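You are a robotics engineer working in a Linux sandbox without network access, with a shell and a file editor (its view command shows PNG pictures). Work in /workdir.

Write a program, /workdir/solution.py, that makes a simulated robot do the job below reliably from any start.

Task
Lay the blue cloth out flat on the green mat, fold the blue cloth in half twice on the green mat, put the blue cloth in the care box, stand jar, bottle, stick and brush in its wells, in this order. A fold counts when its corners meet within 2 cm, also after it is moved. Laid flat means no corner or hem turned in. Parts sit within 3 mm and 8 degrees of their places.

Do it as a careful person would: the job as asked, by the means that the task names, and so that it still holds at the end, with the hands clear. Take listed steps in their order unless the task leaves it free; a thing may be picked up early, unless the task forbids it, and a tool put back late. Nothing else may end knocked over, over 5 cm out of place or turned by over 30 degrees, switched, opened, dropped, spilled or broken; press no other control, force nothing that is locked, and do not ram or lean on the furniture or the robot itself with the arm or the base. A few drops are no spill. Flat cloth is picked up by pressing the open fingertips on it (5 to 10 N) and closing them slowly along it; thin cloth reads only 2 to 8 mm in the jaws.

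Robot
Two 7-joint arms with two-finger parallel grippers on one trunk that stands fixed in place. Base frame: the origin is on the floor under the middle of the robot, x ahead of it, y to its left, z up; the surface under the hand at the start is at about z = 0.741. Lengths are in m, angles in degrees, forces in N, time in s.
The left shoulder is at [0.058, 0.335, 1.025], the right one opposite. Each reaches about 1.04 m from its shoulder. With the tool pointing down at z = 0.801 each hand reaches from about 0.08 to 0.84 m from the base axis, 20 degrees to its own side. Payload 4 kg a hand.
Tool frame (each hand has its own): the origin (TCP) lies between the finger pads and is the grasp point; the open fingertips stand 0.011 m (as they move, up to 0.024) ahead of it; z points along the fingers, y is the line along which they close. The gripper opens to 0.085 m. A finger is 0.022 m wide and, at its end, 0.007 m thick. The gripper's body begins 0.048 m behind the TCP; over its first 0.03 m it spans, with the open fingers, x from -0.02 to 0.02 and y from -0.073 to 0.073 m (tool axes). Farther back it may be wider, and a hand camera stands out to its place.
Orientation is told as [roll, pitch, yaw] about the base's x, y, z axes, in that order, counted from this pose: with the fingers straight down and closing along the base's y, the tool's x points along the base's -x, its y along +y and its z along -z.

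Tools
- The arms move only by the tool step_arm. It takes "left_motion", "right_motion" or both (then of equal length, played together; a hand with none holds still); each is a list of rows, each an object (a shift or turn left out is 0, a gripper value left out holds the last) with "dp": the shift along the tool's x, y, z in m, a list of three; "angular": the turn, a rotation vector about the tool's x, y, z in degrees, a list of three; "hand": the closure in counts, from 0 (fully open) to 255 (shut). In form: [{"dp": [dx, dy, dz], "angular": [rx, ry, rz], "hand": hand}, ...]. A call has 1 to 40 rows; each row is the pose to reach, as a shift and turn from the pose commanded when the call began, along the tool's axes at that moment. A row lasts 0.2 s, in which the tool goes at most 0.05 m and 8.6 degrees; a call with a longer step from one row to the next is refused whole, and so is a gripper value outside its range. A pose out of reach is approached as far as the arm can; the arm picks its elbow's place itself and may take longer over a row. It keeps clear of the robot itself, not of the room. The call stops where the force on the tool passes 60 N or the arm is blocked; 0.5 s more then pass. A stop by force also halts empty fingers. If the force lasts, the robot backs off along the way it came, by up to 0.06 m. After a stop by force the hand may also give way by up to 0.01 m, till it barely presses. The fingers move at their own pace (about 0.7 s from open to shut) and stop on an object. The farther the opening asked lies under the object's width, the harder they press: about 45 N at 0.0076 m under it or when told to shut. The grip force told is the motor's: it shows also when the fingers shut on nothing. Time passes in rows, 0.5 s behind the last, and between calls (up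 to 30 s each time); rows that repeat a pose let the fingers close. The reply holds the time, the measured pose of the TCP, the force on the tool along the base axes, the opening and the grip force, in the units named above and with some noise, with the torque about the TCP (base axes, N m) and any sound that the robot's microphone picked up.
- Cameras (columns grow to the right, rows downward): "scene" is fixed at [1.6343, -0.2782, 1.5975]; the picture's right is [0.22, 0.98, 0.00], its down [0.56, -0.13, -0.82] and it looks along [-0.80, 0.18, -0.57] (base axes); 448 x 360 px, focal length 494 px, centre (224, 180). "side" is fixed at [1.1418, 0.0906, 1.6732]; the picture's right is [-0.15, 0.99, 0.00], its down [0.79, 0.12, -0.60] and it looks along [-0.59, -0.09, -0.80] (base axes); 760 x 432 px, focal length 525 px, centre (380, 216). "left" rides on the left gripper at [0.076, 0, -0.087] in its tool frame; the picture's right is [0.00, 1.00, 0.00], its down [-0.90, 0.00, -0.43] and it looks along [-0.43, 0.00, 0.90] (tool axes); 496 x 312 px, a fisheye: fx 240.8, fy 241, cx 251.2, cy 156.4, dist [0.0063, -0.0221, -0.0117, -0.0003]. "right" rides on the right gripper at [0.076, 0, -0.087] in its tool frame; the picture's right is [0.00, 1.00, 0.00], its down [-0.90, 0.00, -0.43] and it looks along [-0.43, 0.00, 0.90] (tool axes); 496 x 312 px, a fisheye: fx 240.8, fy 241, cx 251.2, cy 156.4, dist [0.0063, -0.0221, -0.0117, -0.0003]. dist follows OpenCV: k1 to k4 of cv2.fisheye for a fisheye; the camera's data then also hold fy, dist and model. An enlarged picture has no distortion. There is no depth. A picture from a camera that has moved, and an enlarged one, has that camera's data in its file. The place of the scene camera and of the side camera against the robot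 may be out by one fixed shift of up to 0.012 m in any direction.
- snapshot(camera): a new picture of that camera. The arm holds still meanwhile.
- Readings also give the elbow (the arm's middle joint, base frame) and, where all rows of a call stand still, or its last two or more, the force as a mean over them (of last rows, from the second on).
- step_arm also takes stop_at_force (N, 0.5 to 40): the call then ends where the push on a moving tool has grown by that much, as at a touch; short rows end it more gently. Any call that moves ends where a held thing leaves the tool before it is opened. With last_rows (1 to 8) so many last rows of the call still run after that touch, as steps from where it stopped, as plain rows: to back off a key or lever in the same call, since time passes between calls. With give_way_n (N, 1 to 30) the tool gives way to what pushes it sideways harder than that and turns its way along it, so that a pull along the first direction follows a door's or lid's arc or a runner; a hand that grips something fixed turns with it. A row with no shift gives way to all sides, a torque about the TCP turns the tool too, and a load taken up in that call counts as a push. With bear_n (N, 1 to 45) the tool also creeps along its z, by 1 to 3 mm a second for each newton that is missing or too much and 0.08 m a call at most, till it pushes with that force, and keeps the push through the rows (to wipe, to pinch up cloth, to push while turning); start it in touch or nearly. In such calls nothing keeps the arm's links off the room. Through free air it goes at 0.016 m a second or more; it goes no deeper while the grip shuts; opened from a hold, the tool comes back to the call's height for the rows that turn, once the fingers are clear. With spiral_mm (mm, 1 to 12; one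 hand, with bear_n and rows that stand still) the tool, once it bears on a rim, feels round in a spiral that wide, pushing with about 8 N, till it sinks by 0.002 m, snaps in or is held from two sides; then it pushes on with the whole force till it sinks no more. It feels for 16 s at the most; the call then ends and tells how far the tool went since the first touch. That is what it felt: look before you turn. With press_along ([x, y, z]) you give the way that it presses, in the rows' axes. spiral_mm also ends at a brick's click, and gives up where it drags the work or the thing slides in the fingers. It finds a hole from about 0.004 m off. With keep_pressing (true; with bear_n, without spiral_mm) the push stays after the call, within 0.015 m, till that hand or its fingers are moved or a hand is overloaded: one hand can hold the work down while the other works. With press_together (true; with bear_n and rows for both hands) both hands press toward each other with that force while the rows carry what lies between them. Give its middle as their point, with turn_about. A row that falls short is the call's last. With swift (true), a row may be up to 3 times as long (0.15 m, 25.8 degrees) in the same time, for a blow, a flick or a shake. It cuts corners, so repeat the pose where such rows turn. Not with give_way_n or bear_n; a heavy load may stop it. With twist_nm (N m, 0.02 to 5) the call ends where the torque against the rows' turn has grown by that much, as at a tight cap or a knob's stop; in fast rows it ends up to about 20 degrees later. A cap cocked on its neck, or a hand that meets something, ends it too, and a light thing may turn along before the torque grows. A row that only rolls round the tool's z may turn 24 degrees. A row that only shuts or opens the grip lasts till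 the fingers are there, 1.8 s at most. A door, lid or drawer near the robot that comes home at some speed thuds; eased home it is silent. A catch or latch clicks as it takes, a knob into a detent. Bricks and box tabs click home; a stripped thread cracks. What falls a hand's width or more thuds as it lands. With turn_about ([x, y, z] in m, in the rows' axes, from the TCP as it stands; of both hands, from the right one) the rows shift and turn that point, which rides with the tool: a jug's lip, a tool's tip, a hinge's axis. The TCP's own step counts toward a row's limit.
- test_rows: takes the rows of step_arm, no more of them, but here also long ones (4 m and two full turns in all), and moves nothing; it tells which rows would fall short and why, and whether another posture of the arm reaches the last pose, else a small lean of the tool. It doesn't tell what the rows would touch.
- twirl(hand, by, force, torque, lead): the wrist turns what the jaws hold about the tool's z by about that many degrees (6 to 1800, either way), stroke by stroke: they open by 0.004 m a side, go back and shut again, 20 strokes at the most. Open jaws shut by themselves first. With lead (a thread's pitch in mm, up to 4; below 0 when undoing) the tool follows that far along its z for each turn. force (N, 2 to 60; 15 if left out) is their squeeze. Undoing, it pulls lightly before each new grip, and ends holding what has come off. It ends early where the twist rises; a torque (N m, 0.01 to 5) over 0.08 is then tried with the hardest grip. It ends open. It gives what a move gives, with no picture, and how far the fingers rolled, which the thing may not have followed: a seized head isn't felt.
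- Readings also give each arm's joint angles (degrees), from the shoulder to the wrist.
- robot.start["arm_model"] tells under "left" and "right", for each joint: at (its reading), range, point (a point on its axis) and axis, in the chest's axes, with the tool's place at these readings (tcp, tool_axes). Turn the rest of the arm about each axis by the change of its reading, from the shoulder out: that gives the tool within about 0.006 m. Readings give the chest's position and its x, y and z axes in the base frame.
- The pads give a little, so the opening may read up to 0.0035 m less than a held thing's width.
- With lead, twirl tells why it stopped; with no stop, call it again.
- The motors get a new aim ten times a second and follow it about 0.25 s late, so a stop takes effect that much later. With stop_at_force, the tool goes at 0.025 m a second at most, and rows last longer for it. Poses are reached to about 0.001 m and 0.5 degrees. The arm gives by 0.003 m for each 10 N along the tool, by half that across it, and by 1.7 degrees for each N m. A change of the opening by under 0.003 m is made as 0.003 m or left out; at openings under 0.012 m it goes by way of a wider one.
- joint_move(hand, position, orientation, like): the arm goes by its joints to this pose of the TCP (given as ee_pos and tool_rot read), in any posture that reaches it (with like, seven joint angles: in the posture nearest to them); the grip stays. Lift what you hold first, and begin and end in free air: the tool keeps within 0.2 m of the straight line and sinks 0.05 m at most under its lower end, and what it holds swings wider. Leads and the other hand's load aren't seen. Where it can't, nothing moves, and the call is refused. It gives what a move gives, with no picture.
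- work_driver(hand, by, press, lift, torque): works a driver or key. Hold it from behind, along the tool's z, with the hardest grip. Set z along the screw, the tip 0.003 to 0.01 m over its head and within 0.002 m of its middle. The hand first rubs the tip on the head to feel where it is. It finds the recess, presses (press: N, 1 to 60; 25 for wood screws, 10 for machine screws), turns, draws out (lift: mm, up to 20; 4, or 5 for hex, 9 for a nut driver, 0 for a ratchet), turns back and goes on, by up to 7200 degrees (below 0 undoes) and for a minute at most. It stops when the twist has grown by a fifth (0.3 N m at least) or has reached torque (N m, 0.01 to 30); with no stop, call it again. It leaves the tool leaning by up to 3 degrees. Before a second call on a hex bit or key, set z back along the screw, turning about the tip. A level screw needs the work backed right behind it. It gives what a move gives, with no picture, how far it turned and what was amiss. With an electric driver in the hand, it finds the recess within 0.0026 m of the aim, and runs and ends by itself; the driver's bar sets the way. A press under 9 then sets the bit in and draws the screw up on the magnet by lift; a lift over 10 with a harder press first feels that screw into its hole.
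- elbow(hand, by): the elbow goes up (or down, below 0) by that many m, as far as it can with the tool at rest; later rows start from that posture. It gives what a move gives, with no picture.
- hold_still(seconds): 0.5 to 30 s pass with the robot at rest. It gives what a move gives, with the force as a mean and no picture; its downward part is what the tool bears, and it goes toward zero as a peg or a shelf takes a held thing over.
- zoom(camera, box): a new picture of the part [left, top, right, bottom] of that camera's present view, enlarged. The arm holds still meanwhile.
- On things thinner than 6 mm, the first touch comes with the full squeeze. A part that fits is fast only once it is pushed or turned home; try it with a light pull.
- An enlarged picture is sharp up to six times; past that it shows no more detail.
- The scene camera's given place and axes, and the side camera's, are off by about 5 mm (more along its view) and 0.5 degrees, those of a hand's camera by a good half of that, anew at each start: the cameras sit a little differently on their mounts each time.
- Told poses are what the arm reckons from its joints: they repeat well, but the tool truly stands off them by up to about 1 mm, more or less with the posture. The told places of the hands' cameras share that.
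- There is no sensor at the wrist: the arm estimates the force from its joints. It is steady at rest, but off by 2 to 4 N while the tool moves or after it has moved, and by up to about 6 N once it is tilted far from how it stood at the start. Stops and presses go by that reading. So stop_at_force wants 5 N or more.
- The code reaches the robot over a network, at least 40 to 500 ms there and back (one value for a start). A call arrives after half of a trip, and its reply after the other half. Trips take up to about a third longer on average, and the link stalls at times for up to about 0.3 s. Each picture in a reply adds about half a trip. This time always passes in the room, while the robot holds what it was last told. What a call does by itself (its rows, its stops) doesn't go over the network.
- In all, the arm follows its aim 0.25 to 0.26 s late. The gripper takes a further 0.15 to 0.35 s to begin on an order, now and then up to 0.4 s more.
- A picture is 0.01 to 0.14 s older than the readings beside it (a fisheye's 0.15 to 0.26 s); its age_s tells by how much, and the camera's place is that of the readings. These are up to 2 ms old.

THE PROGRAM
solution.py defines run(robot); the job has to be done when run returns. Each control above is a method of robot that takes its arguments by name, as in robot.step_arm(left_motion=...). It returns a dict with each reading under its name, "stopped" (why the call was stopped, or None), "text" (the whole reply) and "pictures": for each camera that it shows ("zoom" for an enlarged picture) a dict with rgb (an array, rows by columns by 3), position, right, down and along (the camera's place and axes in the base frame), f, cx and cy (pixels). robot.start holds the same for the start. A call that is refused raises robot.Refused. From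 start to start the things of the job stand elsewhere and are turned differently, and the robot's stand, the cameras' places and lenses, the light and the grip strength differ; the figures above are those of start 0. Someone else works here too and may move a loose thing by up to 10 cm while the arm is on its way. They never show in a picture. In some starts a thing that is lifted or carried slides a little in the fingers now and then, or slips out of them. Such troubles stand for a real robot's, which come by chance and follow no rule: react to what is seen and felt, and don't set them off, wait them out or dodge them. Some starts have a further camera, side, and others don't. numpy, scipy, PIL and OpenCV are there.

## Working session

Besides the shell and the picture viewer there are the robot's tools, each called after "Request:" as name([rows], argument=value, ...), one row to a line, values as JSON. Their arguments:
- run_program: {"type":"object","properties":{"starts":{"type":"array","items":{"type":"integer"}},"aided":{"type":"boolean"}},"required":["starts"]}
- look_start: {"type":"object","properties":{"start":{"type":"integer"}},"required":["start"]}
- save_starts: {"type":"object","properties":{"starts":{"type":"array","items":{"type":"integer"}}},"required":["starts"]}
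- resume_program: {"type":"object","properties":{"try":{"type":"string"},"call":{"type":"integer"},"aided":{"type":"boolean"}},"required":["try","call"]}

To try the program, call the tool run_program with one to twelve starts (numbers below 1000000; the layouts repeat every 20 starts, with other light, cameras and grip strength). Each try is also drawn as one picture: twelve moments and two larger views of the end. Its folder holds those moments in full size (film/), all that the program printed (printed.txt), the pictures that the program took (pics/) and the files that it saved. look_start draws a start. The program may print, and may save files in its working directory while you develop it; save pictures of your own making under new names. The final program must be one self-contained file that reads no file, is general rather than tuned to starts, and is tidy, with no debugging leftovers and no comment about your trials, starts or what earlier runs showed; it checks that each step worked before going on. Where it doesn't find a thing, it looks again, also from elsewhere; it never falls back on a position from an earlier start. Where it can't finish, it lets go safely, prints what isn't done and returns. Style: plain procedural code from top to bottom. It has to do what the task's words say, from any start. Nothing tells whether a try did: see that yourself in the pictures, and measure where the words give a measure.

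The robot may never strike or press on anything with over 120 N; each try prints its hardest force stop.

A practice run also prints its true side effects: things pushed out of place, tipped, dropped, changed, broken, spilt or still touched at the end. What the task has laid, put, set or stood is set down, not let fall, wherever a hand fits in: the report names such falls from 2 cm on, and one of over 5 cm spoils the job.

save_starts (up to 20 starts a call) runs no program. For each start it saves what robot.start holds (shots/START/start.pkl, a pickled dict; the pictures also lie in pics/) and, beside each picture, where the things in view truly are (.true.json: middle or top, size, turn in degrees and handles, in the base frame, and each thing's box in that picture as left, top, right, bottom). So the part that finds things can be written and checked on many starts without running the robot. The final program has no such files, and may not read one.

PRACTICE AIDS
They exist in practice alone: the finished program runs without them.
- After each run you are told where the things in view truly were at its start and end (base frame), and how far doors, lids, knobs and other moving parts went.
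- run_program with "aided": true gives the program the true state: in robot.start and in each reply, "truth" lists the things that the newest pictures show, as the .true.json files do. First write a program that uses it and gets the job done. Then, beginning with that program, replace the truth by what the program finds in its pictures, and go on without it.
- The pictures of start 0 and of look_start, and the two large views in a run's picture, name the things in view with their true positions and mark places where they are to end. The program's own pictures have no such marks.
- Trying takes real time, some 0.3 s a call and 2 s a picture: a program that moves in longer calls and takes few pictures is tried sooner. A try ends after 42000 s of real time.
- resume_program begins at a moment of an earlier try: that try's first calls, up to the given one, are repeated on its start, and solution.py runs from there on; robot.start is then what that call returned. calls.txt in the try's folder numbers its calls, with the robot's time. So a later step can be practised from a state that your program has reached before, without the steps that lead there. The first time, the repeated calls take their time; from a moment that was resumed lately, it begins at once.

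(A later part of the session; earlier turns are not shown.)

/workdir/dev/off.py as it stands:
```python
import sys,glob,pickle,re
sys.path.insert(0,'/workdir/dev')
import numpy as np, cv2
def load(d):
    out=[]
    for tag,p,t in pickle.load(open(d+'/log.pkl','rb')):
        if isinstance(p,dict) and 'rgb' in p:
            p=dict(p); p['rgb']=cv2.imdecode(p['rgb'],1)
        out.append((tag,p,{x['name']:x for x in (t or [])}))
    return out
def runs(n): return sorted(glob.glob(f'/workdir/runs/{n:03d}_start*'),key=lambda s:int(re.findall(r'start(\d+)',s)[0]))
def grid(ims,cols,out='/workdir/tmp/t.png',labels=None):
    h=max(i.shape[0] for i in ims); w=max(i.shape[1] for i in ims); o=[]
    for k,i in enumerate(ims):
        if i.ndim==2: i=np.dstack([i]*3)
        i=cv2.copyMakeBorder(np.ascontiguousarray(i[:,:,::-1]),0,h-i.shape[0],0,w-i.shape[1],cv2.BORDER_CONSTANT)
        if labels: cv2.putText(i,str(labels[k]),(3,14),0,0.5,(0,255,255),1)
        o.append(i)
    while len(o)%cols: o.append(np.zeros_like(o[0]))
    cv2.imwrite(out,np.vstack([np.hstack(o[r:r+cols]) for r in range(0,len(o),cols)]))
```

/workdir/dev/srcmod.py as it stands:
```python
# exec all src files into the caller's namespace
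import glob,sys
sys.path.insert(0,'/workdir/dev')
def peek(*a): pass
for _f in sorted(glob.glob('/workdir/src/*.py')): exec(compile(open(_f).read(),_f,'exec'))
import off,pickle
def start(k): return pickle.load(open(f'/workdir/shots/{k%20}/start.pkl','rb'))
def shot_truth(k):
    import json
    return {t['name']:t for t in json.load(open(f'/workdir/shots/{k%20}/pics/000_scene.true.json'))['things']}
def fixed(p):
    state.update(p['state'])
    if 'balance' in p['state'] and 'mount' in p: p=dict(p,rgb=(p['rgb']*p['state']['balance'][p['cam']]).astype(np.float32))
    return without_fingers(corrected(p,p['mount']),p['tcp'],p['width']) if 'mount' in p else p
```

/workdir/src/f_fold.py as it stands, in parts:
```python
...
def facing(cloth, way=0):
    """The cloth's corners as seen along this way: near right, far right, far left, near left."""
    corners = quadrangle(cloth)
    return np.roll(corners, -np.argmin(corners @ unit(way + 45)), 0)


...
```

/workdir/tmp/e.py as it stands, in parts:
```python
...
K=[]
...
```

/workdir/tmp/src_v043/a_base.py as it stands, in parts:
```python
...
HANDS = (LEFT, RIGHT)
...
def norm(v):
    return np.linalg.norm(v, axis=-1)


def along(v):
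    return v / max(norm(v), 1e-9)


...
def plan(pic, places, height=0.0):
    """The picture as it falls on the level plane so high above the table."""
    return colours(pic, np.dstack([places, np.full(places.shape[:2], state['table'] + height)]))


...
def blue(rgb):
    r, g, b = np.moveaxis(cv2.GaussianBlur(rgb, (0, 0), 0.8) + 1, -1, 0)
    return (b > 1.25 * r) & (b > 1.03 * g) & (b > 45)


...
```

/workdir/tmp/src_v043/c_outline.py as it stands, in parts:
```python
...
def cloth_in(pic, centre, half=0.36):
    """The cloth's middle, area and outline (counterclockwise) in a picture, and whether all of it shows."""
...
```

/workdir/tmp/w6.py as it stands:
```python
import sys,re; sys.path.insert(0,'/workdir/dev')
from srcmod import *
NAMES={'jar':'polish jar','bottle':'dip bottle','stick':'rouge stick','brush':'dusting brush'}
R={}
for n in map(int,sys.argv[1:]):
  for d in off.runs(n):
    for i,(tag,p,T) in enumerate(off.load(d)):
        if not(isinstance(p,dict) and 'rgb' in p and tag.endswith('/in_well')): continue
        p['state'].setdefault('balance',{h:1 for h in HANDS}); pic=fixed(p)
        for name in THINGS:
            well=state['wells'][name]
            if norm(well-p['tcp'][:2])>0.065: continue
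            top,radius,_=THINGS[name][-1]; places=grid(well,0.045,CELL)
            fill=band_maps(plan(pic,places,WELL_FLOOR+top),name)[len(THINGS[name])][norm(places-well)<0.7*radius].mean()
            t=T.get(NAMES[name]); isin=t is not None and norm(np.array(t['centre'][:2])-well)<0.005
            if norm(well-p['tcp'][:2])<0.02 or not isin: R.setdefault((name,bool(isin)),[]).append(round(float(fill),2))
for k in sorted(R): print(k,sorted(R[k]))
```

```bash
cd /workdir && cat > tmp/w14.py <<'E'
# top-bottom offsets at both ends through take_hems
import sys,re,ast,glob,numpy as np
for n in sys.argv[1:]:
  for d in sorted(glob.glob(f'/workdir/runs/{int(n):03d}_start*')):
    L=open(d+'/steps.txt').read().splitlines(); N=open(d+'/notes.txt').read().splitlines()
    C=lambda l:np.array(ast.literal_eval(re.search(r'(\[\[.*\]\])\s*$',l).group(1)))[:,:2]*1000
    D=[l for l in N if ' double ' in l]
    if not D: continue
    t=float(D[0].split()[0]); sh=[l for l in N if ' shear ' in l and float(l.split()[0])<t]
    t0=float([l for l in N if 'FOLDS 0' in l and float(l.split()[0])<t][-1].split()[0])
    R=[l for l in L if t0<=float(l.split()[1])<=t and 'step_arm' in l and l.endswith(']]')]
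    o=lambda l:np.round(np.r_[C(l)[1]-C(l)[0],C(l)[2]-C(l)[3]]).astype(int).tolist()
    sl=[i for i,l in enumerate(R) if 'take_hems/bear' in l]; g=[i for i,l in enumerate(R) if 'knead' in l]
    lv=[l for l in N if ' level ' in l and float(l.split()[0])>t]
    print(d[-11:],'slide',sh[-1].split()[-1] if sh else 0,'before',o(R[0]),'slid',o(R[sl[0]]),'hem pinch',o(R[g[-2]]),'both',o(R[-1]),len(sl),lv[0].split('level')[1] if lv else '')
E
python3 tmp/w14.py 39 43
```

```text
039_start40 slide 0 before [-3, -7, 0, -5] slid [-6, -11, -1, -1] hem pinch [-7, -7, -1, -4] both [-9, -6, -2, -4] 1  [[-4, -141, -10], [-16, -144, -13], [-10, -144, -2], [-4, -147, 4]]
039_start41 slide 0 before [-4, -11, -1, -6] slid [-7, -15, -2, -3] hem pinch [-9, -12, -2, -5] both [-9, -11, -4, -5] 1  [[-4, -136, -10], [-19, -145, -5], [0, -137, 25], [7, -150, 25]]
039_start42 slide 0 before [-5, -7, 1, -6] slid [-8, -11, 1, -1] hem pinch [-9, -9, 2, -2] both [-9, -10, 0, -3] 1  [[-1, -137, -12], [-14, -145, -12], [-10, -143, 0], [-3, -146, 0]]
039_start43 slide 0 before [-3, -10, -3, -5] slid [-6, -14, -3, -1] hem pinch [-3, -23, -3, 0] both [-4, -21, -3, 0] 2  [[-13, -122, -17], [-16, -146, -3], [-9, -143, 2], [0, -140, 6]]
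039_start45 slide 0 before [-4, -10, 3, -9] slid [-6, -14, 1, -5] hem pinch [-9, -7, 2, -5] both [-10, -7, 1, -5] 1  [[4, -140, -15], [-10, -146, -23], [-6, -144, -3], [0, -146, -2]]
039_start48 slide 0 before [1, -8, -2, -6] slid [-2, -11, -3, -2] hem pinch [-7, -4, -3, -5] both [-9, -2, -2, -3] 1  [[3, -147, -12], [-15, -142, -21], [-11, -142, -2], [-4, -143, 4]]
039_start50 slide 0 before [2, -12, -3, -6] slid [-2, -15, -5, -3] hem pinch [-4, -11, -4, -3] both [-6, -10, -6, -2] 1  [[-6, -125, -15], [-17, -144, -7], [-11, -143, 7], [2, -143, 13]]
043_start44 slide 0.0127 before [-2, -12, 2, -6] slid [-8, -11, 9, 9] hem pinch [-10, -3, 6, 2] both [-10, -5, 3, 0] 1  [[0, -143, -16], [-18, -145, -8], [-13, -145, -2], [-1, -153, 12]]
043_start46 slide -0.0084 before [-2, -9, -2, -6] slid [-4, 1, 4, -7] hem pinch [-3, -1, 6, -2] both [-1, -2, 6, -3] 1  [[-6, -144, -13], [-10, -142, -19], [-3, -145, 0], [-13, -148, -7]]
043_start47 slide 0.0082 before [-3, -11, -3, -6] slid [-7, -13, 2, 4] hem pinch [-10, -11, 1, 0] both [-9, -10, -2, -1] 1  [[4, -138, -4], [-11, -149, -6], [-5, -147, 0], [-5, -144, 6]]
043_start49 slide -0.015 before [-1, -12, -3, -9] slid [-8, 4, 6, -5] hem pinch [-7, 3, 9, 0] both [-1, -1, 10, -1] 1  [[-9, -141, -8], [-7, -139, -8], [18, -158, 12], [-20, -145, -9]]
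043_start51 slide -0.0069 before [2, -6, 1, -1] slid [1, -12, -1, 1] hem pinch [-3, -6, -2, -5] both [-4, -5, -3, -4] 1  [[-6, -141, -15], [-15, -144, -18], [-9, -144, -6], [0, -146, -2]]
043_start53 slide 0.0034 before [-3, -6, 1, -7] slid [-7, -8, 2, 0] hem pinch [-9, -5, 2, -1] both [-16, -6, -4, -1] 1  [[-3, -138, -19], [-19, -146, -22], [-7, -145, -6], [-3, -146, 0]]
043_start55 slide -0.0004 before [-3, -7, 0, -3] slid [-5, -11, -2, 1] hem pinch [-6, -10, -1, -1] both [-7, -9, -2, 0] 1  [[1, -138, -16], [-10, -147, -12], [-6, -147, -4], [3, -145, 2]]
043_start56 slide -0.0051 before [-5, -5, 0, -4] slid [-5, -11, -1, -1] hem pinch [-6, -9, -1, -1] both [-8, -8, -3, 0] 1  [[0, -138, -15], [-14, -145, 2], [-9, -145, 1], [-2, -144, 4]]
043_start57 slide 0.0052 before [-2, -8, 0, -5] slid [-4, -12, 3, 4] hem pinch [-7, -11, 2, 1] both [-6, -11, 0, 0] 1  [[1, -140, -8], [-8, -149, -13], [-7, -148, -4], [-3, -146, -1]]
043_start58 slide -0.0028 before [0, -6, 3, -5] slid [-2, -10, 2, -2] hem pinch [-8, -3, 1, -7] both [-8, -3, 0, -6] 1  [[0, -144, -10], [-18, -145, -13], [-10, -142, 5], [-4, -149, 3]]
043_start59 slide 0.0024 before [2, -5, -2, -4] slid [-1, -8, -2, 1] hem pinch [-3, -6, -2, 0] both [-4, -5, -2, 0] 1  [[-2, -139, -9], [-8, -145, -8], [-9, -148, -3], [-4, -145, -1]]
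```

```bash
cd /workdir && cat > tmp/w15.py <<'E'
import sys,re,pickle; sys.path.insert(0,'/workdir/dev')
from srcmod import *
def inner_line(pic, corner, side, inward):
    depths, runs = np.arange(-0.006, 0.056, 0.0005), np.arange(0.02, 0.07, 0.001)
    slopes, dark = np.linspace(-0.24, 0.24, 17), []
    for slope in slopes:
        strip = plan(pic, corner + depths[:, None, None] * inward + runs[:, None] * (side + slope * inward))
        shade = ndimage.gaussian_filter(np.log(strip[..., 2] + 10), (1.5, 3))
        groove = np.minimum(np.roll(shade, 6, 0), np.roll(shade, -6, 0)) - shade
        on_cloth = ndimage.minimum_filter1d(blue(strip), 15, axis=0, mode='constant')
        dark.append(np.clip(groove * on_cloth, -0.02, 0.02).mean(1))
    best = np.max(dark, 0)
    found = np.nonzero((best > 0.006) & (best == ndimage.maximum_filter1d(best, 13)))[0]
    return (depths[found[-1]], slopes[np.argmax(dark, 0)[found[-1]]],best[found[-1]]) if len(found) else (0, 0,best.max())
mm=lambda v:np.round(np.array(v)*1000).astype(int).tolist()
for n in (39,43):
  for d in off.runs(n):
    for i,(tag,p,T) in enumerate(off.load(d)):
        if not('look_at_cloth' in tag and isinstance(p,dict) and 'rgb' in p) or p.get('model')=='fisheye' or p['cam'] not in HANDS or 'blue cloth' not in T or 'put_cloth' not in tag: continue
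        C=np.array(T['blue cloth']['own_corners']); D=np.sort(norm(C[:,None,:2]-C[None,:,:2])[np.triu_indices(4,1)])
        if not(D[1]<0.05 and D[2]>0.25): continue
        p=fixed(p); c=cloth_in(p,C[:,:2].mean(0),0.3); K=facing(c); out=[]
        for k in (2,1):
            sides=np.array([along(K[j]-K[k]) for j in (k-1,k+1)])
            (a,m,s),(b,n_,t)=inner_line(p,K[k],*sides),inner_line(p,K[k],*sides[::-1])
            gap=-np.linalg.solve([[-m,1],[1,-n_]],[a,b])@sides
            pair=[j for j in range(4) if norm(C[j,:2]-K[k])<0.08]; top=[j for j in pair if j in(1,2)][0]; bot=[j for j in pair if j in (0,3)][0]
            out+=['seen',mm(gap),'true',mm(C[bot,:2]-C[top,:2]),mm([10*s,10*t])]
        print(d[-11:],*out)
E
python3 tmp/w15.py
```

```text
039_start40 seen [0, 0] true [3, 7] [7, 15] seen [0, 0] true [0, 5] [18, 9]
039_start41 seen [0, 0] true [4, 11] [19, 39] seen [0, 0] true [1, 6] [40, 25]
039_start42 seen [0, 0] true [5, 7] [35, 27] seen [0, 0] true [-1, 6] [28, 25]
039_start43 seen [0, 0] true [3, 10] [17, 6] seen [0, 0] true [3, 5] [9, 24]
039_start45 seen [0, 0] true [4, 10] [32, 41] seen [0, 0] true [-3, 9] [37, 36]
039_start48 seen [0, 0] true [-1, 8] [15, 8] seen [0, 0] true [2, 6] [25, 30]
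039_start50 seen [0, 0] true [-2, 12] [8, 16] seen [0, 0] true [3, 6] [23, 7]
043_start44 seen [0, 0] true [2, 12] [7, 13] seen [0, 0] true [-2, 6] [10, 9]
043_start46 seen [2, 19] true [-27, 26] [11, 129] seen [0, 0] true [3, 21] [14, 18]
043_start46 seen [0, 0] true [2, 9] [16, 14] seen [0, 0] true [2, 6] [27, 18]
043_start47 seen [0, 0] true [3, 11] [9, 35] seen [0, 0] true [3, 6] [20, 13]
043_start49 seen [0, 16] true [-13, 20] [22, 198] seen [0, 0] true [5, 15] [17, 11]
043_start49 seen [0, 0] true [1, 12] [17, 16] seen [0, 0] true [3, 9] [42, 4]
043_start51 seen [0, 0] true [-2, 6] [11, 18] seen [0, 0] true [-1, 1] [16, 23]
043_start53 seen [0, 0] true [3, 6] [21, 27] seen [0, 0] true [-1, 7] [17, 20]
043_start55 seen [0, 0] true [3, 7] [21, 23] seen [0, 0] true [0, 3] [29, 44]
043_start56 seen [0, 0] true [5, 5] [0, 0] seen [0, 0] true [0, 4] [7, 16]
043_start57 seen [0, 0] true [2, 8] [21, 47] seen [0, 0] true [0, 5] [41, 44]
043_start58 seen [0, 0] true [0, 6] [30, 27] seen [0, 0] true [-3, 5] [30, 29]
043_start59 seen [0, 0] true [-2, 5] [7, 9] seen [0, 0] true [2, 4] [14, 13]
```

```bash
cd /workdir && for d in runs/036_start* runs/039_start* runs/043_start*; do echo $d $(grep -E " under | double |FOLDS 1" $d/notes.txt | sed -E 's/^[0-9.]+ //; s/under \[[^]]*\]/u/' | tr '\n' '|' | cut -c1-200); done; sed -n '/^def survey_things/,$p' src/i_things.py | head -5; cat src/i_things.py
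```

```text
runs/036_start20
runs/036_start21 u -0.006 0.0015|u True 0.0015|double 0.0033 0.0015|
runs/036_start22 u True 0.0036|double 0.0032 0.0036|
runs/036_start25
runs/036_start27
runs/036_start28
runs/036_start30 u 0.001 0.0024|u -0.004 0.0024|u True 0.0024|double 0.0024 0.0024|
runs/036_start31
runs/036_start32
runs/036_start34
runs/036_start35 u -0.023 0.0024|double 0.0019 0.0024|
runs/036_start39
runs/039_start40 u True 0.0043|double 0.0033 0.0043|FOLDS 1 (0.27, [11, 9, 9, 5, 4, 1])|
runs/039_start41 u True 0.0019|double 0.0022 0.0019|FOLDS 1 (0.27, [17, 22, 12, 9, 9, 11])|
runs/039_start42 u True 0.0028|double 0.0024 0.0028|FOLDS 1 (0.27, [12, 9, 7, 6, 7, 2])|
runs/039_start43 u -0.013 0.0016|u -0.022 0.0032|double 0.0032 0.0032|FOLDS 1 (0.28, [19, 16, 9, 11, 15, 8])|
runs/039_start45 u True 0.004|double 0.0024 0.004|FOLDS 1 (0.27, [14, 9, 9, 8, 7, 1])|
runs/039_start48 u True 0.0019|double 0.0025 0.0019|FOLDS 1 (0.26, [20, 12, 9, 14, 15, 4])|
runs/039_start50 u -0.019 0.0021|double 0.0036 0.0021|FOLDS 1 (0.26, [12, 16, 6, 6, 8, 10])|
runs/039_start54
runs/043_start44 u True 0.0017|double 0.002 0.0017|FOLDS 1 (0.26, [24, 11, 7, 13, 18, 5])|
runs/043_start46 u -0.023 0.0044|double 0.002 0.0044|FOLDS 1 (0.27, [5, 4, 8, 4, 6, 8])|
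runs/043_start47 u True 0.0051|double 0.004 0.0051|FOLDS 1 (0.27, [13, 8, 5, 10, 9, 4])|
runs/043_start49 u True 0.0015|double 0.0015 0.0015|FOLDS 1 (0.25, [2, 10, 27, 8, 29, 35])|
runs/043_start51 u True 0.0029|double 0.0024 0.0029|FOLDS 1 (0.27, [7, 13, 8, 8, 4, 5])|
runs/043_start52
runs/043_start53 u True 0.0048|double 0.0019 0.0048|FOLDS 1 (0.27, [15, 11, 12, 5, 7, 4])|
runs/043_start55 u True 0.0042|double 0.0027 0.0042|FOLDS 1 (0.27, [12, 13, 7, 4, 7, 6])|
runs/043_start56 u True 0.0029|double 0.0026 0.0029|FOLDS 1 (0.27, [14, 11, 7, 8, 7, 6])|
runs/043_start57 u True 0.0042|double 0.003 0.0042|FOLDS 1 (0.27, [10, 9, 4, 7, 8, 6])|
runs/043_start58 u -0.022 0.0024|double 0.0032 0.0024|FOLDS 1 (0.27, [15, 12, 11, 10, 12, 2])|
runs/043_start59 u True 0.005|double 0.0023 0.005|FOLDS 1 (0.27, [5, 6, 2, 5, 6, 6])|

# ---------------------------------------------------------------- standing the things in their wells

HOLD = 0.031            # fingertips above the foot of a standing thing
LEEWAY = 0.018          # opening beyond a thing's width
SLANT = 55              # lean of the hand that takes a lying thing to set it up
LOW = 0.016             # its fingertips from that thing's foot


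def relay():
    """The place on the mat where things pass from hand to hand."""
    return on_mat([0.49, state['mat'][1] - 0.02], 0.15)


def note_things(pic, centre, half):
    """Take down where the picture shows the things that are not in their wells yet; tells which it shows."""
    fits = {name: find_thing(pic, name, centre, half) for name in THINGS if name not in state['done']}
    found = {name: (place, turn) for name, (merit, place, turn) in fits.items()
             if (merit > 0.47 or merit > 0.33 and norm(state['things'].get(name, [place])[0] - place) < 0.015)
             and not any(other > merit and norm(there - place) < 0.02 for other, there, _ in fits.values())}
    peek('say', 'fits', *[(name, round(float(m), 2), turn, off_truth(name, p)) for name, (m, p, turn) in fits.items() if m > 0.3])
    state['things'].update(found)
    return found


def room(name, places, heading, extent):
    """The least gap between the other things and an oblong of this extent at any of these places."""
    axes = np.array([unit(heading), unit(heading + 90)])
    return min([norm(np.maximum(np.abs((there - np.atleast_2d(places)) @ axes.T) - extent, 0)).min()
                - (width_of(other) if turn is None else height_of(other)) / 2
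                for other, (there, turn) in state['things'].items() if other != name] + [0.02])


def hold_pose(hand, name, place, heading, lean=0, foot=0.0):
    """Pose that holds the thing standing at this place."""
    q = make_pose(hand, above(place, foot + HOLD + 0.012), heading, lean * unit(heading))
    return backed(q, tips_ahead(width_of(name)) - TIP - 0.012)


def roomy_pose(hand, name, place):
    """The hold on a standing thing that also reaches the relay place and leaves the fingers most room, if any."""
    best, choice = -np.inf, None
    for heading in bearing(hand, place) + np.arange(-90, 91, 10):
        leans = [lean for lean in sorted(range(-39, 40, 3), key=abs)
                 if all(within_reach(hand, hold_pose(hand, name, p, heading, lean)) for p in (place, relay()))]
        if leans:
            merit = room(name, place, heading, [0.014, (width_of(name) + LEEWAY) / 2 + 0.02])
            merit -= 0.0005 * abs(leans[0]) + 0.00002 * abs(heading - bearing(hand, place))
            if merit > best:
                best, choice = merit, hold_pose(hand, name, place, heading, leans[0], ground(place))
    return choice


def has(hand, name):
    return abs(reading(hand, 'grip_width') - width_of(name)) < 0.005


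def take(hand, name, q):
    """Come down round the thing and shut the fingers on it; tells whether they have it."""
    lying = state['things'][name][1] is not None
    go(hand, raised(hand, q, width_of(name) + 0.01 if lying else height_of(name) - HOLD + 0.01), speed=0.1)
    if not go(hand, q, speed=0.05, stop_at_force=8):
        if not lying or pose(hand)[2] > q[2] + 0.016:
            return False
        go(hand, shifted(pose(hand), 0, 0, 0.004), speed=0.05)
    set_grip([hand], 0)
    peek('say', 'take', hand, name, reading(hand, 'grip_width'), pose(hand)[2] - q[2], off_truth(name, q))
    return has(hand, name)


def release(hand, name):
    set_grip([hand], width_of(name) + 0.01)
    go(hand, backed(pose(hand), 0.065), speed=0.12)


def bring(hand, name, goal):
    """Carry the thing low to a pose, round the other things or else over them; tells whether it is still held."""
    start, lying = pose(hand), state['things'][name][1] is not None
    extent = [0.055, 0.055] if lying else [width_of(name) / 2, width_of(name) / 2 + 0.016]
    vias = [start[:2] + far * unit(way) for far in (0.002, 0.05, 0.1, 0.2) for way in range(0, 360, 15)]
    vias = [via for via in vias if on_table(via) and 0.005 < room(
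        name, np.vstack([np.linspace(start[:2], via, 20), np.linspace(via, goal[:2], 40)]), start[3], extent)]
    via = min(vias, key=lambda via: norm(via - start[:2]) + norm(goal[:2] - via), default=start[:2])
    boxed = any(ground(place) for place in np.linspace(start[:2], via, 5)) or ground(goal[:2])
    up = shifted(start, 0, 0, (0.095 if not vias else BOX_WALL + 0.016 if boxed else 0.02) - ground(start[:2]))
    go(hand, up, np.r_[via, up[2:]], np.r_[goal[:2], max(goal[2], up[2]), goal[3:]], goal, speed=0.15, settle=1)
    return has(hand, name)


def set_down(hand, name, q):
    if bring(hand, name, shifted(q, 0, 0, 0.014)):
        go(hand, shifted(q, 0, 0, -0.002), speed=0.015, stop_at_force=6)


def pass_on(hand, name):
    """Stand the thing on the relay place."""
    q = pose(hand)
    set_down(hand, name, hold_pose(hand, name, relay(), q[3], q[4:] @ unit(q[3]), 0.001))


def turn_round(hand, name):
    """Lay the lying thing on the relay place, square to the right arm."""
    q, out = pose(hand), bearing(hand, relay())
    heading = out + wrap(2 * (bearing(RIGHT, relay()) + 90 - out)) / 2
    lean = (q[4:] @ unit(q[3])) * unit(heading)
    set_down(hand, name, make_pose(hand, above(relay(), 0.003 + 0.0002 * norm(lean)), heading, lean))


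def set_upright(hand, name):
    """Swing the lying thing up by a right angle and stand it on the mat."""
    q = pose(hand)
    end = np.r_[above(q, LOW), q[3], (SLANT - 90) * unit(q[3])]
    go(hand, shifted(q, 0, 0, 0.025), shifted(end, 0, 0, 0.025), shifted(end, 0, 0, 0.012), speed=0.1)
    if has(hand, name):
        go(hand, shifted(end, 0, 0, -0.008), speed=0.012, stop_at_force=5)


def seat(name):
    """Feel the held thing down into its well; tells whether it went in."""
    q = hold_pose(RIGHT, name, state['wells'][name], pose(RIGHT)[3], foot=WELL_FLOOR)
    depth = WELL_TOP - WELL_FLOOR
    if not go(RIGHT, shifted(q, 0, 0, depth + 0.018), speed=0.1, settle=2):
        return False
    go(RIGHT, shifted(q, 0, 0, depth + 0.012), speed=0.03, settle=1)
    peek('say', 'aim', name, pose(RIGHT)[:2] - q[:2], off_truth(name, q), well_error(name))
    go(RIGHT, shifted(q, 0, 0, -0.002), speed=0.012, stop_at_force=6)
    peek('say', 'down', pose(RIGHT)[:3] - q[:3], reading(RIGHT, 'contact_force'))
    if has(RIGHT, name) and pose(RIGHT)[2] > q[2] + depth - 0.007:
        step({RIGHT: [pose(RIGHT)] * 2}, bear_n=8, spiral_mm=3)
        peek('say', 'spiral', pose(RIGHT)[:3] - q[:3], state['now']['stopped'])
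    return has(RIGHT, name) and pose(RIGHT)[2] < q[2] + depth - 0.007


def look_at_well(name):
    """From beside the well, take down where it is now; tells by how much it has moved, or None if it is not seen."""
    well = state['wells'][name]
    for radius, half in ((0.05, 0.03), (0.3, 0.15)):
        pic = close_up(RIGHT, above(well, WELL_TOP), radius)
        place = find_well(pic, name, well, half)
        if place is not None:
            shift = centred(pic, place, WELLS[name], WELL_TOP) - well
            state['wells'] = {other: there + shift for other, there in state['wells'].items()}
            state['things'].update({other: (state['wells'][other], None) for other in state['done']})
            peek('say', 'well', radius, shift)
            return norm(shift)
    return None


def put_in_well(hand, name):
    """Centre the held thing by a second, crosswise grip, bring it beside its well, look, and put it in."""
    out, height = compartment()[1], BOX_WALL + 0.016
    q = make_pose(hand, [*state['things'][name][0], pose(hand)[2]], angle(out) + 90)
    set_grip([hand], width_of(name) + 0.01)
    go(hand, q, spin=80, speed=0.1, settle=1)
    set_grip([hand], 0)
    if not has(hand, name):
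        return
    raise_elbows([hand])
    beside = 0.065 * out - 0.01 * square_to(out)
    for _ in range(3):
        if not bring(hand, name, hold_pose(hand, name, state['wells'][name] + beside, q[3], foot=height)):
            return
        moved = look_at_well(name)
        if moved is None:
            break
        if moved < 0.02:
            if seat(name) or not has(hand, name):
                return
            go(hand, *[hold_pose(hand, name, place, q[3], foot=height)
                       for place in (pose(hand), state['wells'][name] + beside)], speed=0.08)
            break
    pass_on(hand, name)


def in_well(name):
    """Whether the right hand, from over the well, sees the thing's top right above it."""
    well, (top, radius, _) = state['wells'][name], THINGS[name][-1]
    travel({RIGHT: hold_pose(RIGHT, name, well, pose(RIGHT)[3], foot=0.085)}, {RIGHT: 0.06}, settle=1, height=0.11)
    pic = close_up(RIGHT, above(well, 0.05), 0.06)
    place = centred(pic, well, radius, WELL_FLOOR + top)
    places = grid(well, 0.045, CELL)
    fill = band_maps(plan(pic, places, WELL_FLOOR + top), name)[len(THINGS[name])][norm(places - well) < 0.7 * radius].mean()
    peek('say', 'in well', name, fill, place - well, off_truth(name, well))
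    return fill > 0.5 and norm(place - well) < 0.005


def next_move(name):
    """The hand that is to take the thing, its pose (None if it cannot reach) and what it is to do with it."""
    place, turn = state['things'][name]
    hand = RIGHT if place[1] < relay()[1] + 0.06 else LEFT
    if turn is None:
        q = hold_pose(RIGHT, name, place, 0, foot=ground(place))
        if room(name, place, 0, [0.05, 0.05]) > 0.01 and within_reach(RIGHT, shifted(q, 0, 0, 0.1)):
            return RIGHT, q, put_in_well
        return hand, roomy_pose(hand, name, place), pass_on
    foot, out = place - unit(turn) * height_of(name) / 2, bearing(hand, place)
    q = make_pose(RIGHT, above(foot + LOW * unit(turn), PAD), turn + 180, -SLANT * unit(turn))
    if norm(place - relay()) < 0.08 and abs(abs(q[3] - bearing(RIGHT, place)) - 90) < 25 and within_reach(RIGHT, q):
        return RIGHT, q, set_upright
    tip = above(foot + 0.026 * unit(turn), max(ground(place) - 0.006, 0.003))
    return hand, reaching(hand, tip, out + wrap(2 * (turn - out)) / 2), turn_round


def reach_over(name):
    """Bring an open hand over the thing, searching for it if need be; tells the next move, or None."""
    hint, searches = state['things'].get(name, [state['mat'] + [0, 0.3]])[0], 0
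    for _ in range(20):
        if name not in state['things']:
            note_things(*look_round(hint, searches), 0.25)
            searches += 1
            continue
        place, turn = state['things'][name]
        hand, q, action = next_move(name)
        if q is None:
            return None
        hover = raised(hand, q, 0.075) if turn is None else reaching(hand, above(place, 0.11), q[3])
        other = LEFT if hand == RIGHT else RIGHT
        opening = width_of(name) + LEEWAY + (0 if turn is None else 0.006)
        travel({hand: hover, other: rest_pose(other)}, grip={hand: opening}, settle=2, height=0.13)
        pic = close_up(hand, above(place, 0.03), 0.3)
        if name not in note_things(pic, place, 0.16):
            del state['things'][name]
            continue
        seen, lying = state['things'][name]
        if lying is None:
            top, radius, _ = THINGS[name][-1]
            seen = centred(pic, seen, radius, ground(seen) + top)
            state['things'][name] = seen, None
        if norm(seen - place) < 0.015 and (lying is None) == (turn is None) and abs(wrap((lying or 0) - (turn or 0))) < 15:
            raise_elbows([hand])
            return hand, shifted(q, *(seen - place)), action
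    return None


def stand_in_well(name):
    """Work the thing, wherever and however it lies, into the right hand and from there into its well."""
    for _ in range(14):
        found = reach_over(name)
        if found is None:
            break
        hand, q, action = found
        if take(hand, name, q):
            action(hand, name)
        release(hand, name)
        state['things'][name] = backed(pose(hand), -0.065)[:2], None
        if action == put_in_well and norm(pose(hand)[:2] - state['wells'][name]) < 0.08 and in_well(name):
            state['things'][name] = state['wells'][name], None
            state['done'].append(name)
            return
    raise Trouble(f'the {name} could not be stood in its well')
```

```bash
cd /workdir && cat runs/043_start49/printed.txt | tail -12 | cut -c1-250; awk '$1>550' runs/043_start49/notes.txt | cut -c1-210 | tail -42
```

```text
  ! 138.1 spread_fingers/lift stopped in row 3 (right hand): the held thing left the tool; the comma 
  ! 227.3 pinch/lift stopped in row 2 (left hand): the held thing left the tool; the comman 
  ! 243.1 knead/bear stopped in row 4 (left hand): the held thing left the tool; the comman 
  ! 427.8 spread_fingers/lift stopped in row 4 (left hand): the held thing left the tool; the comman 
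Stopped: the bottle could not be stood in its well. Not in the box: bottle, stick, brush.
done ['jar'] wall (0.224, 630.6)
663.0 fits ('bottle', 0.64, 100, ([0, 0], 0.735, 90))
666.3 fits ('bottle', 0.66, 100, ([-1, -1], 0.735, 90))
673.9 take right bottle 0.0295 -0.0 ([-4, 21], 0.735, 90)
685.2 fits ('bottle', 0.69, None, ([3, 1], 0.742, 0))
691.5 take right bottle 0.0295 0.0007 ([1, 0], 0.742, 0)
699.5 well 0.3 [0.008, 0.0283]
702.2 well 0.05 [0.0002, -0.0002]
706.1 aim bottle [-0.0003, -0.0005] ([0, 0], 0.779, 0) [0.1, -0.2]
710.0 down [-0.0001, -0.0001, -0.0] [0.2, -2.3, 2.0]
713.8 in well bottle 0.34630784 [0.0004, -0.0025] ([1, 0], 0.75, 0)
717.9 fits ('bottle', 0.42, None, ([1, 6], 0.75, 0))
724.5 take right bottle 0.0293 0.0004 ([-1, 8], 0.75, 0)
734.7 fits ('bottle', 0.63, 100, ([0, 0], 0.735, 90))
737.8 fits ('bottle', 0.66, 100, ([0, 0], 0.735, 90)) ('brush', 0.3, None, ([227, 399], 0.74, 0))
745.4 take right bottle 0.0295 0.0 ([-4, 20], 0.735, 90)
756.5 fits ('bottle', 0.69, None, ([3, 2], 0.742, 0))
763.2 take right bottle 0.0295 -0.0002 ([1, 0], 0.741, 0)
771.6 well 0.05 [0.0195, 0.0002]
775.3 aim bottle [-0.0002, -0.0005] ([0, -1], 0.78, 0) [0.7, -0.0]
778.9 down [-0.0001, 0.0005, -0.0005] [1.9, -0.6, 3.9]
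782.5 in well bottle 0.35798854 [0.0005, -0.0021] ([0, 0], 0.75, 0)
786.6 fits ('bottle', 0.43, None, ([0, 6], 0.75, 0)) ('brush', 0.39, None, ([227, 703], 0.74, 0))
793.5 take right bottle 0.0295 0.0009 ([-1, 8], 0.75, 1)
803.7 fits ('bottle', 0.65, 100, ([0, 1], 0.735, 90))
806.9 fits ('bottle', 0.67, 100, ([-2, 1], 0.735, 90))
814.1 take right bottle 0.0295 0.0002 ([-4, 21], 0.735, 90)
825.2 fits ('bottle', 0.69, None, ([3, 2], 0.742, 0))
831.5 take right bottle 0.0295 0.0002 ([1, 2], 0.741, 0)
839.8 well 0.05 [0.019, -0.0001]
843.4 aim bottle [-0.0001, 0.0001] ([0, 0], 0.78, 0) [0.6, -0.1]
847.0 down [-0.0, -0.0001, 0.0002] [0.3, -1.1, 3.1]
851.3 in well bottle 0.35830078 [-0.0002, -0.0016] ([0, 0], 0.75, 0)
855.2 fits ('bottle', 0.42, None, ([-2, 3], 0.75, 0))
861.5 take right bottle 0.0293 0.0005 ([-2, 8], 0.75, 0)
871.5 fits ('bottle', 0.68, None, ([2, 2], 0.742, 0))
877.9 take right bottle 0.0295 -0.0 ([1, 2], 0.742, 0)
887.2 well 0.05 [0.0053, -0.0001]
890.9 aim bottle [-0.0001, -0.0003] ([0, 1], 0.78, 0) [1.0, -0.2]
894.5 down [-0.0, -0.0007, -0.0007] [1.5, -0.8, 2.1]
899.6 in well bottle 0.33100033 [0.0005, -0.002] ([0, 1], 0.75, 0)
903.5 fits ('bottle', 0.42, None, ([-3, 4], 0.75, 0))
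910.4 take right bottle 0.0293 0.0005 ([-2, 7], 0.75, 1)
```

```bash
cd /workdir && grep -h '!' runs/043_start*/printed.txt runs/039_start*/printed.txt | grep -v "left the tool" | cut -c1-260; grep -n -B4 -A2 "slip_off" runs/043_start57/steps.txt | tail -8 | cut -c1-210; python3 tmp/w6.py 39 43 2>&1 | tail -8
```

```text
  ! 392.2 reach_over/look_round None ['row 3 (row 3: joint 5, 7 at its end (1 is at the shoulder); short by 0.025 m and 2.0 degrees)']
  ! 220.2 fold_twice/slip_off stopped in row 2 (left hand): the arm was blocked (arm near the robot' 
  ! 270.6 stand_in_well/reach_over None ['row 23 (row 23: joint 5, 7 at its end (1 is at the shoulder); short by 0.003 m and 7.0 degrees)']
80-122 203.8 step_arm lift_double/lift L[0.4251, -0.0393, 0.7851] 0.003 R[0.5739, -0.0398, 0.7706] 0.0042 e-0.1829 j[53, 43, -8, 23, 69, -7] None [[0.576, 0.103, 0.745], [0.57, 0.092, 0.744], [0.573, -0.182, 0.
81-123 206.5 step_arm fold_twice/carry L[0.4253, -0.0401, 0.9391] 0.003 R[0.5735, -0.04, 0.9407] 0.0034 e-0.1929 j[45, 27, -20, 23, 59, -7] None [[0.572, -0.023, 0.769], [0.559, -0.032, 0.776], [0.57, -0.041, 0
82-124 209.7 step_arm fold_twice/swing L[0.6048, 0.1565, 0.925] 0.003 R[0.7036, 0.0474, 0.9255] 0.0034 e-0.2068 j[-26, 42, -58, 20, 61, -5] None [[0.72, 0.061, 0.754], [0.71, 0.064, 0.763], [0.708, 0.056, 0.757
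83-125 213.6 step_arm lay/carry L[0.4505, 0.0016, 0.7781] 0.003 R[0.5549, -0.1017, 0.7782] 0.0034 e-0.4298 j[96, 59, 50, -16, 54, -34] None [[0.668, 0.007, 0.746], [0.658, 0.006, 0.746], [0.662, 0.002, 0.742], 
84:126 214.8 step_arm slip_off/set_grip L[0.4506, 0.0021, 0.778] 0.022 R[0.5549, -0.1017, 0.7781] 0.0217 e-0.434 j[96, 59, 50, -17, 55, -34] None [[0.668, 0.007, 0.746], [0.658, 0.006, 0.746], [0.662, 0.002, 0.
85:127 220.2 step_arm fold_twice/slip_off L[0.4507, 0.0021, 0.7781] 0.022 R[0.555, -0.1017, 0.7781] 0.0217 e-0.434 j[95, 58, 50, -17, 55, -34] stopped in row 2 (left hand): the arm was blocked  [[0.668, 0.007, 
86-128 225.4 step_arm let_go/lift L[0.4503, 0.0024, 0.8481] 0.022 R[0.5544, -0.1018, 0.8482] 0.0217 e-0.4129 j[79, 39, 24, -15, 45, -32] None [[0.668, 0.007, 0.746], [0.658, 0.006, 0.746], [0.662, 0.002, 0.742]
87-129 227.0 elbow look_at_cloth/raise_elbows L[0.4502, 0.0019, 0.8481] 0.022 R[0.5546, -0.1018, 0.8478] 0.0217 e-0.363 j[79, 39, 24, -6, 41, -16] None [[0.668, 0.007, 0.746], [0.658, 0.006, 0.746], [0.662, 0.0
('bottle', False) [0.3, 0.3, 0.3, 0.3, 0.3, 0.3, 0.3, 0.3, 0.3, 0.3, 0.3, 0.3, 0.3, 0.3, 0.3, 0.3]
('bottle', True) [0.94, 0.94, 0.94, 0.94, 0.95, 0.95, 0.95, 0.96, 0.97, 0.97]
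('brush', False) [0.08, 0.15, 0.16, 0.2, 0.24]
('brush', True) [0.91, 0.92, 0.95, 0.95]
('jar', False) [0.96]
('jar', True) [0.96, 0.96, 0.96, 0.96, 0.96, 0.96, 0.96, 0.97, 0.97, 0.97, 0.97, 0.97, 0.97, 0.97, 0.97]
('stick', False) [0.0, 0.0, 0.0, 0.0, 0.0, 0.0, 0.0, 0.0, 0.0, 0.0]
('stick', True) [0.96, 0.96, 0.96, 0.97, 0.97]
```

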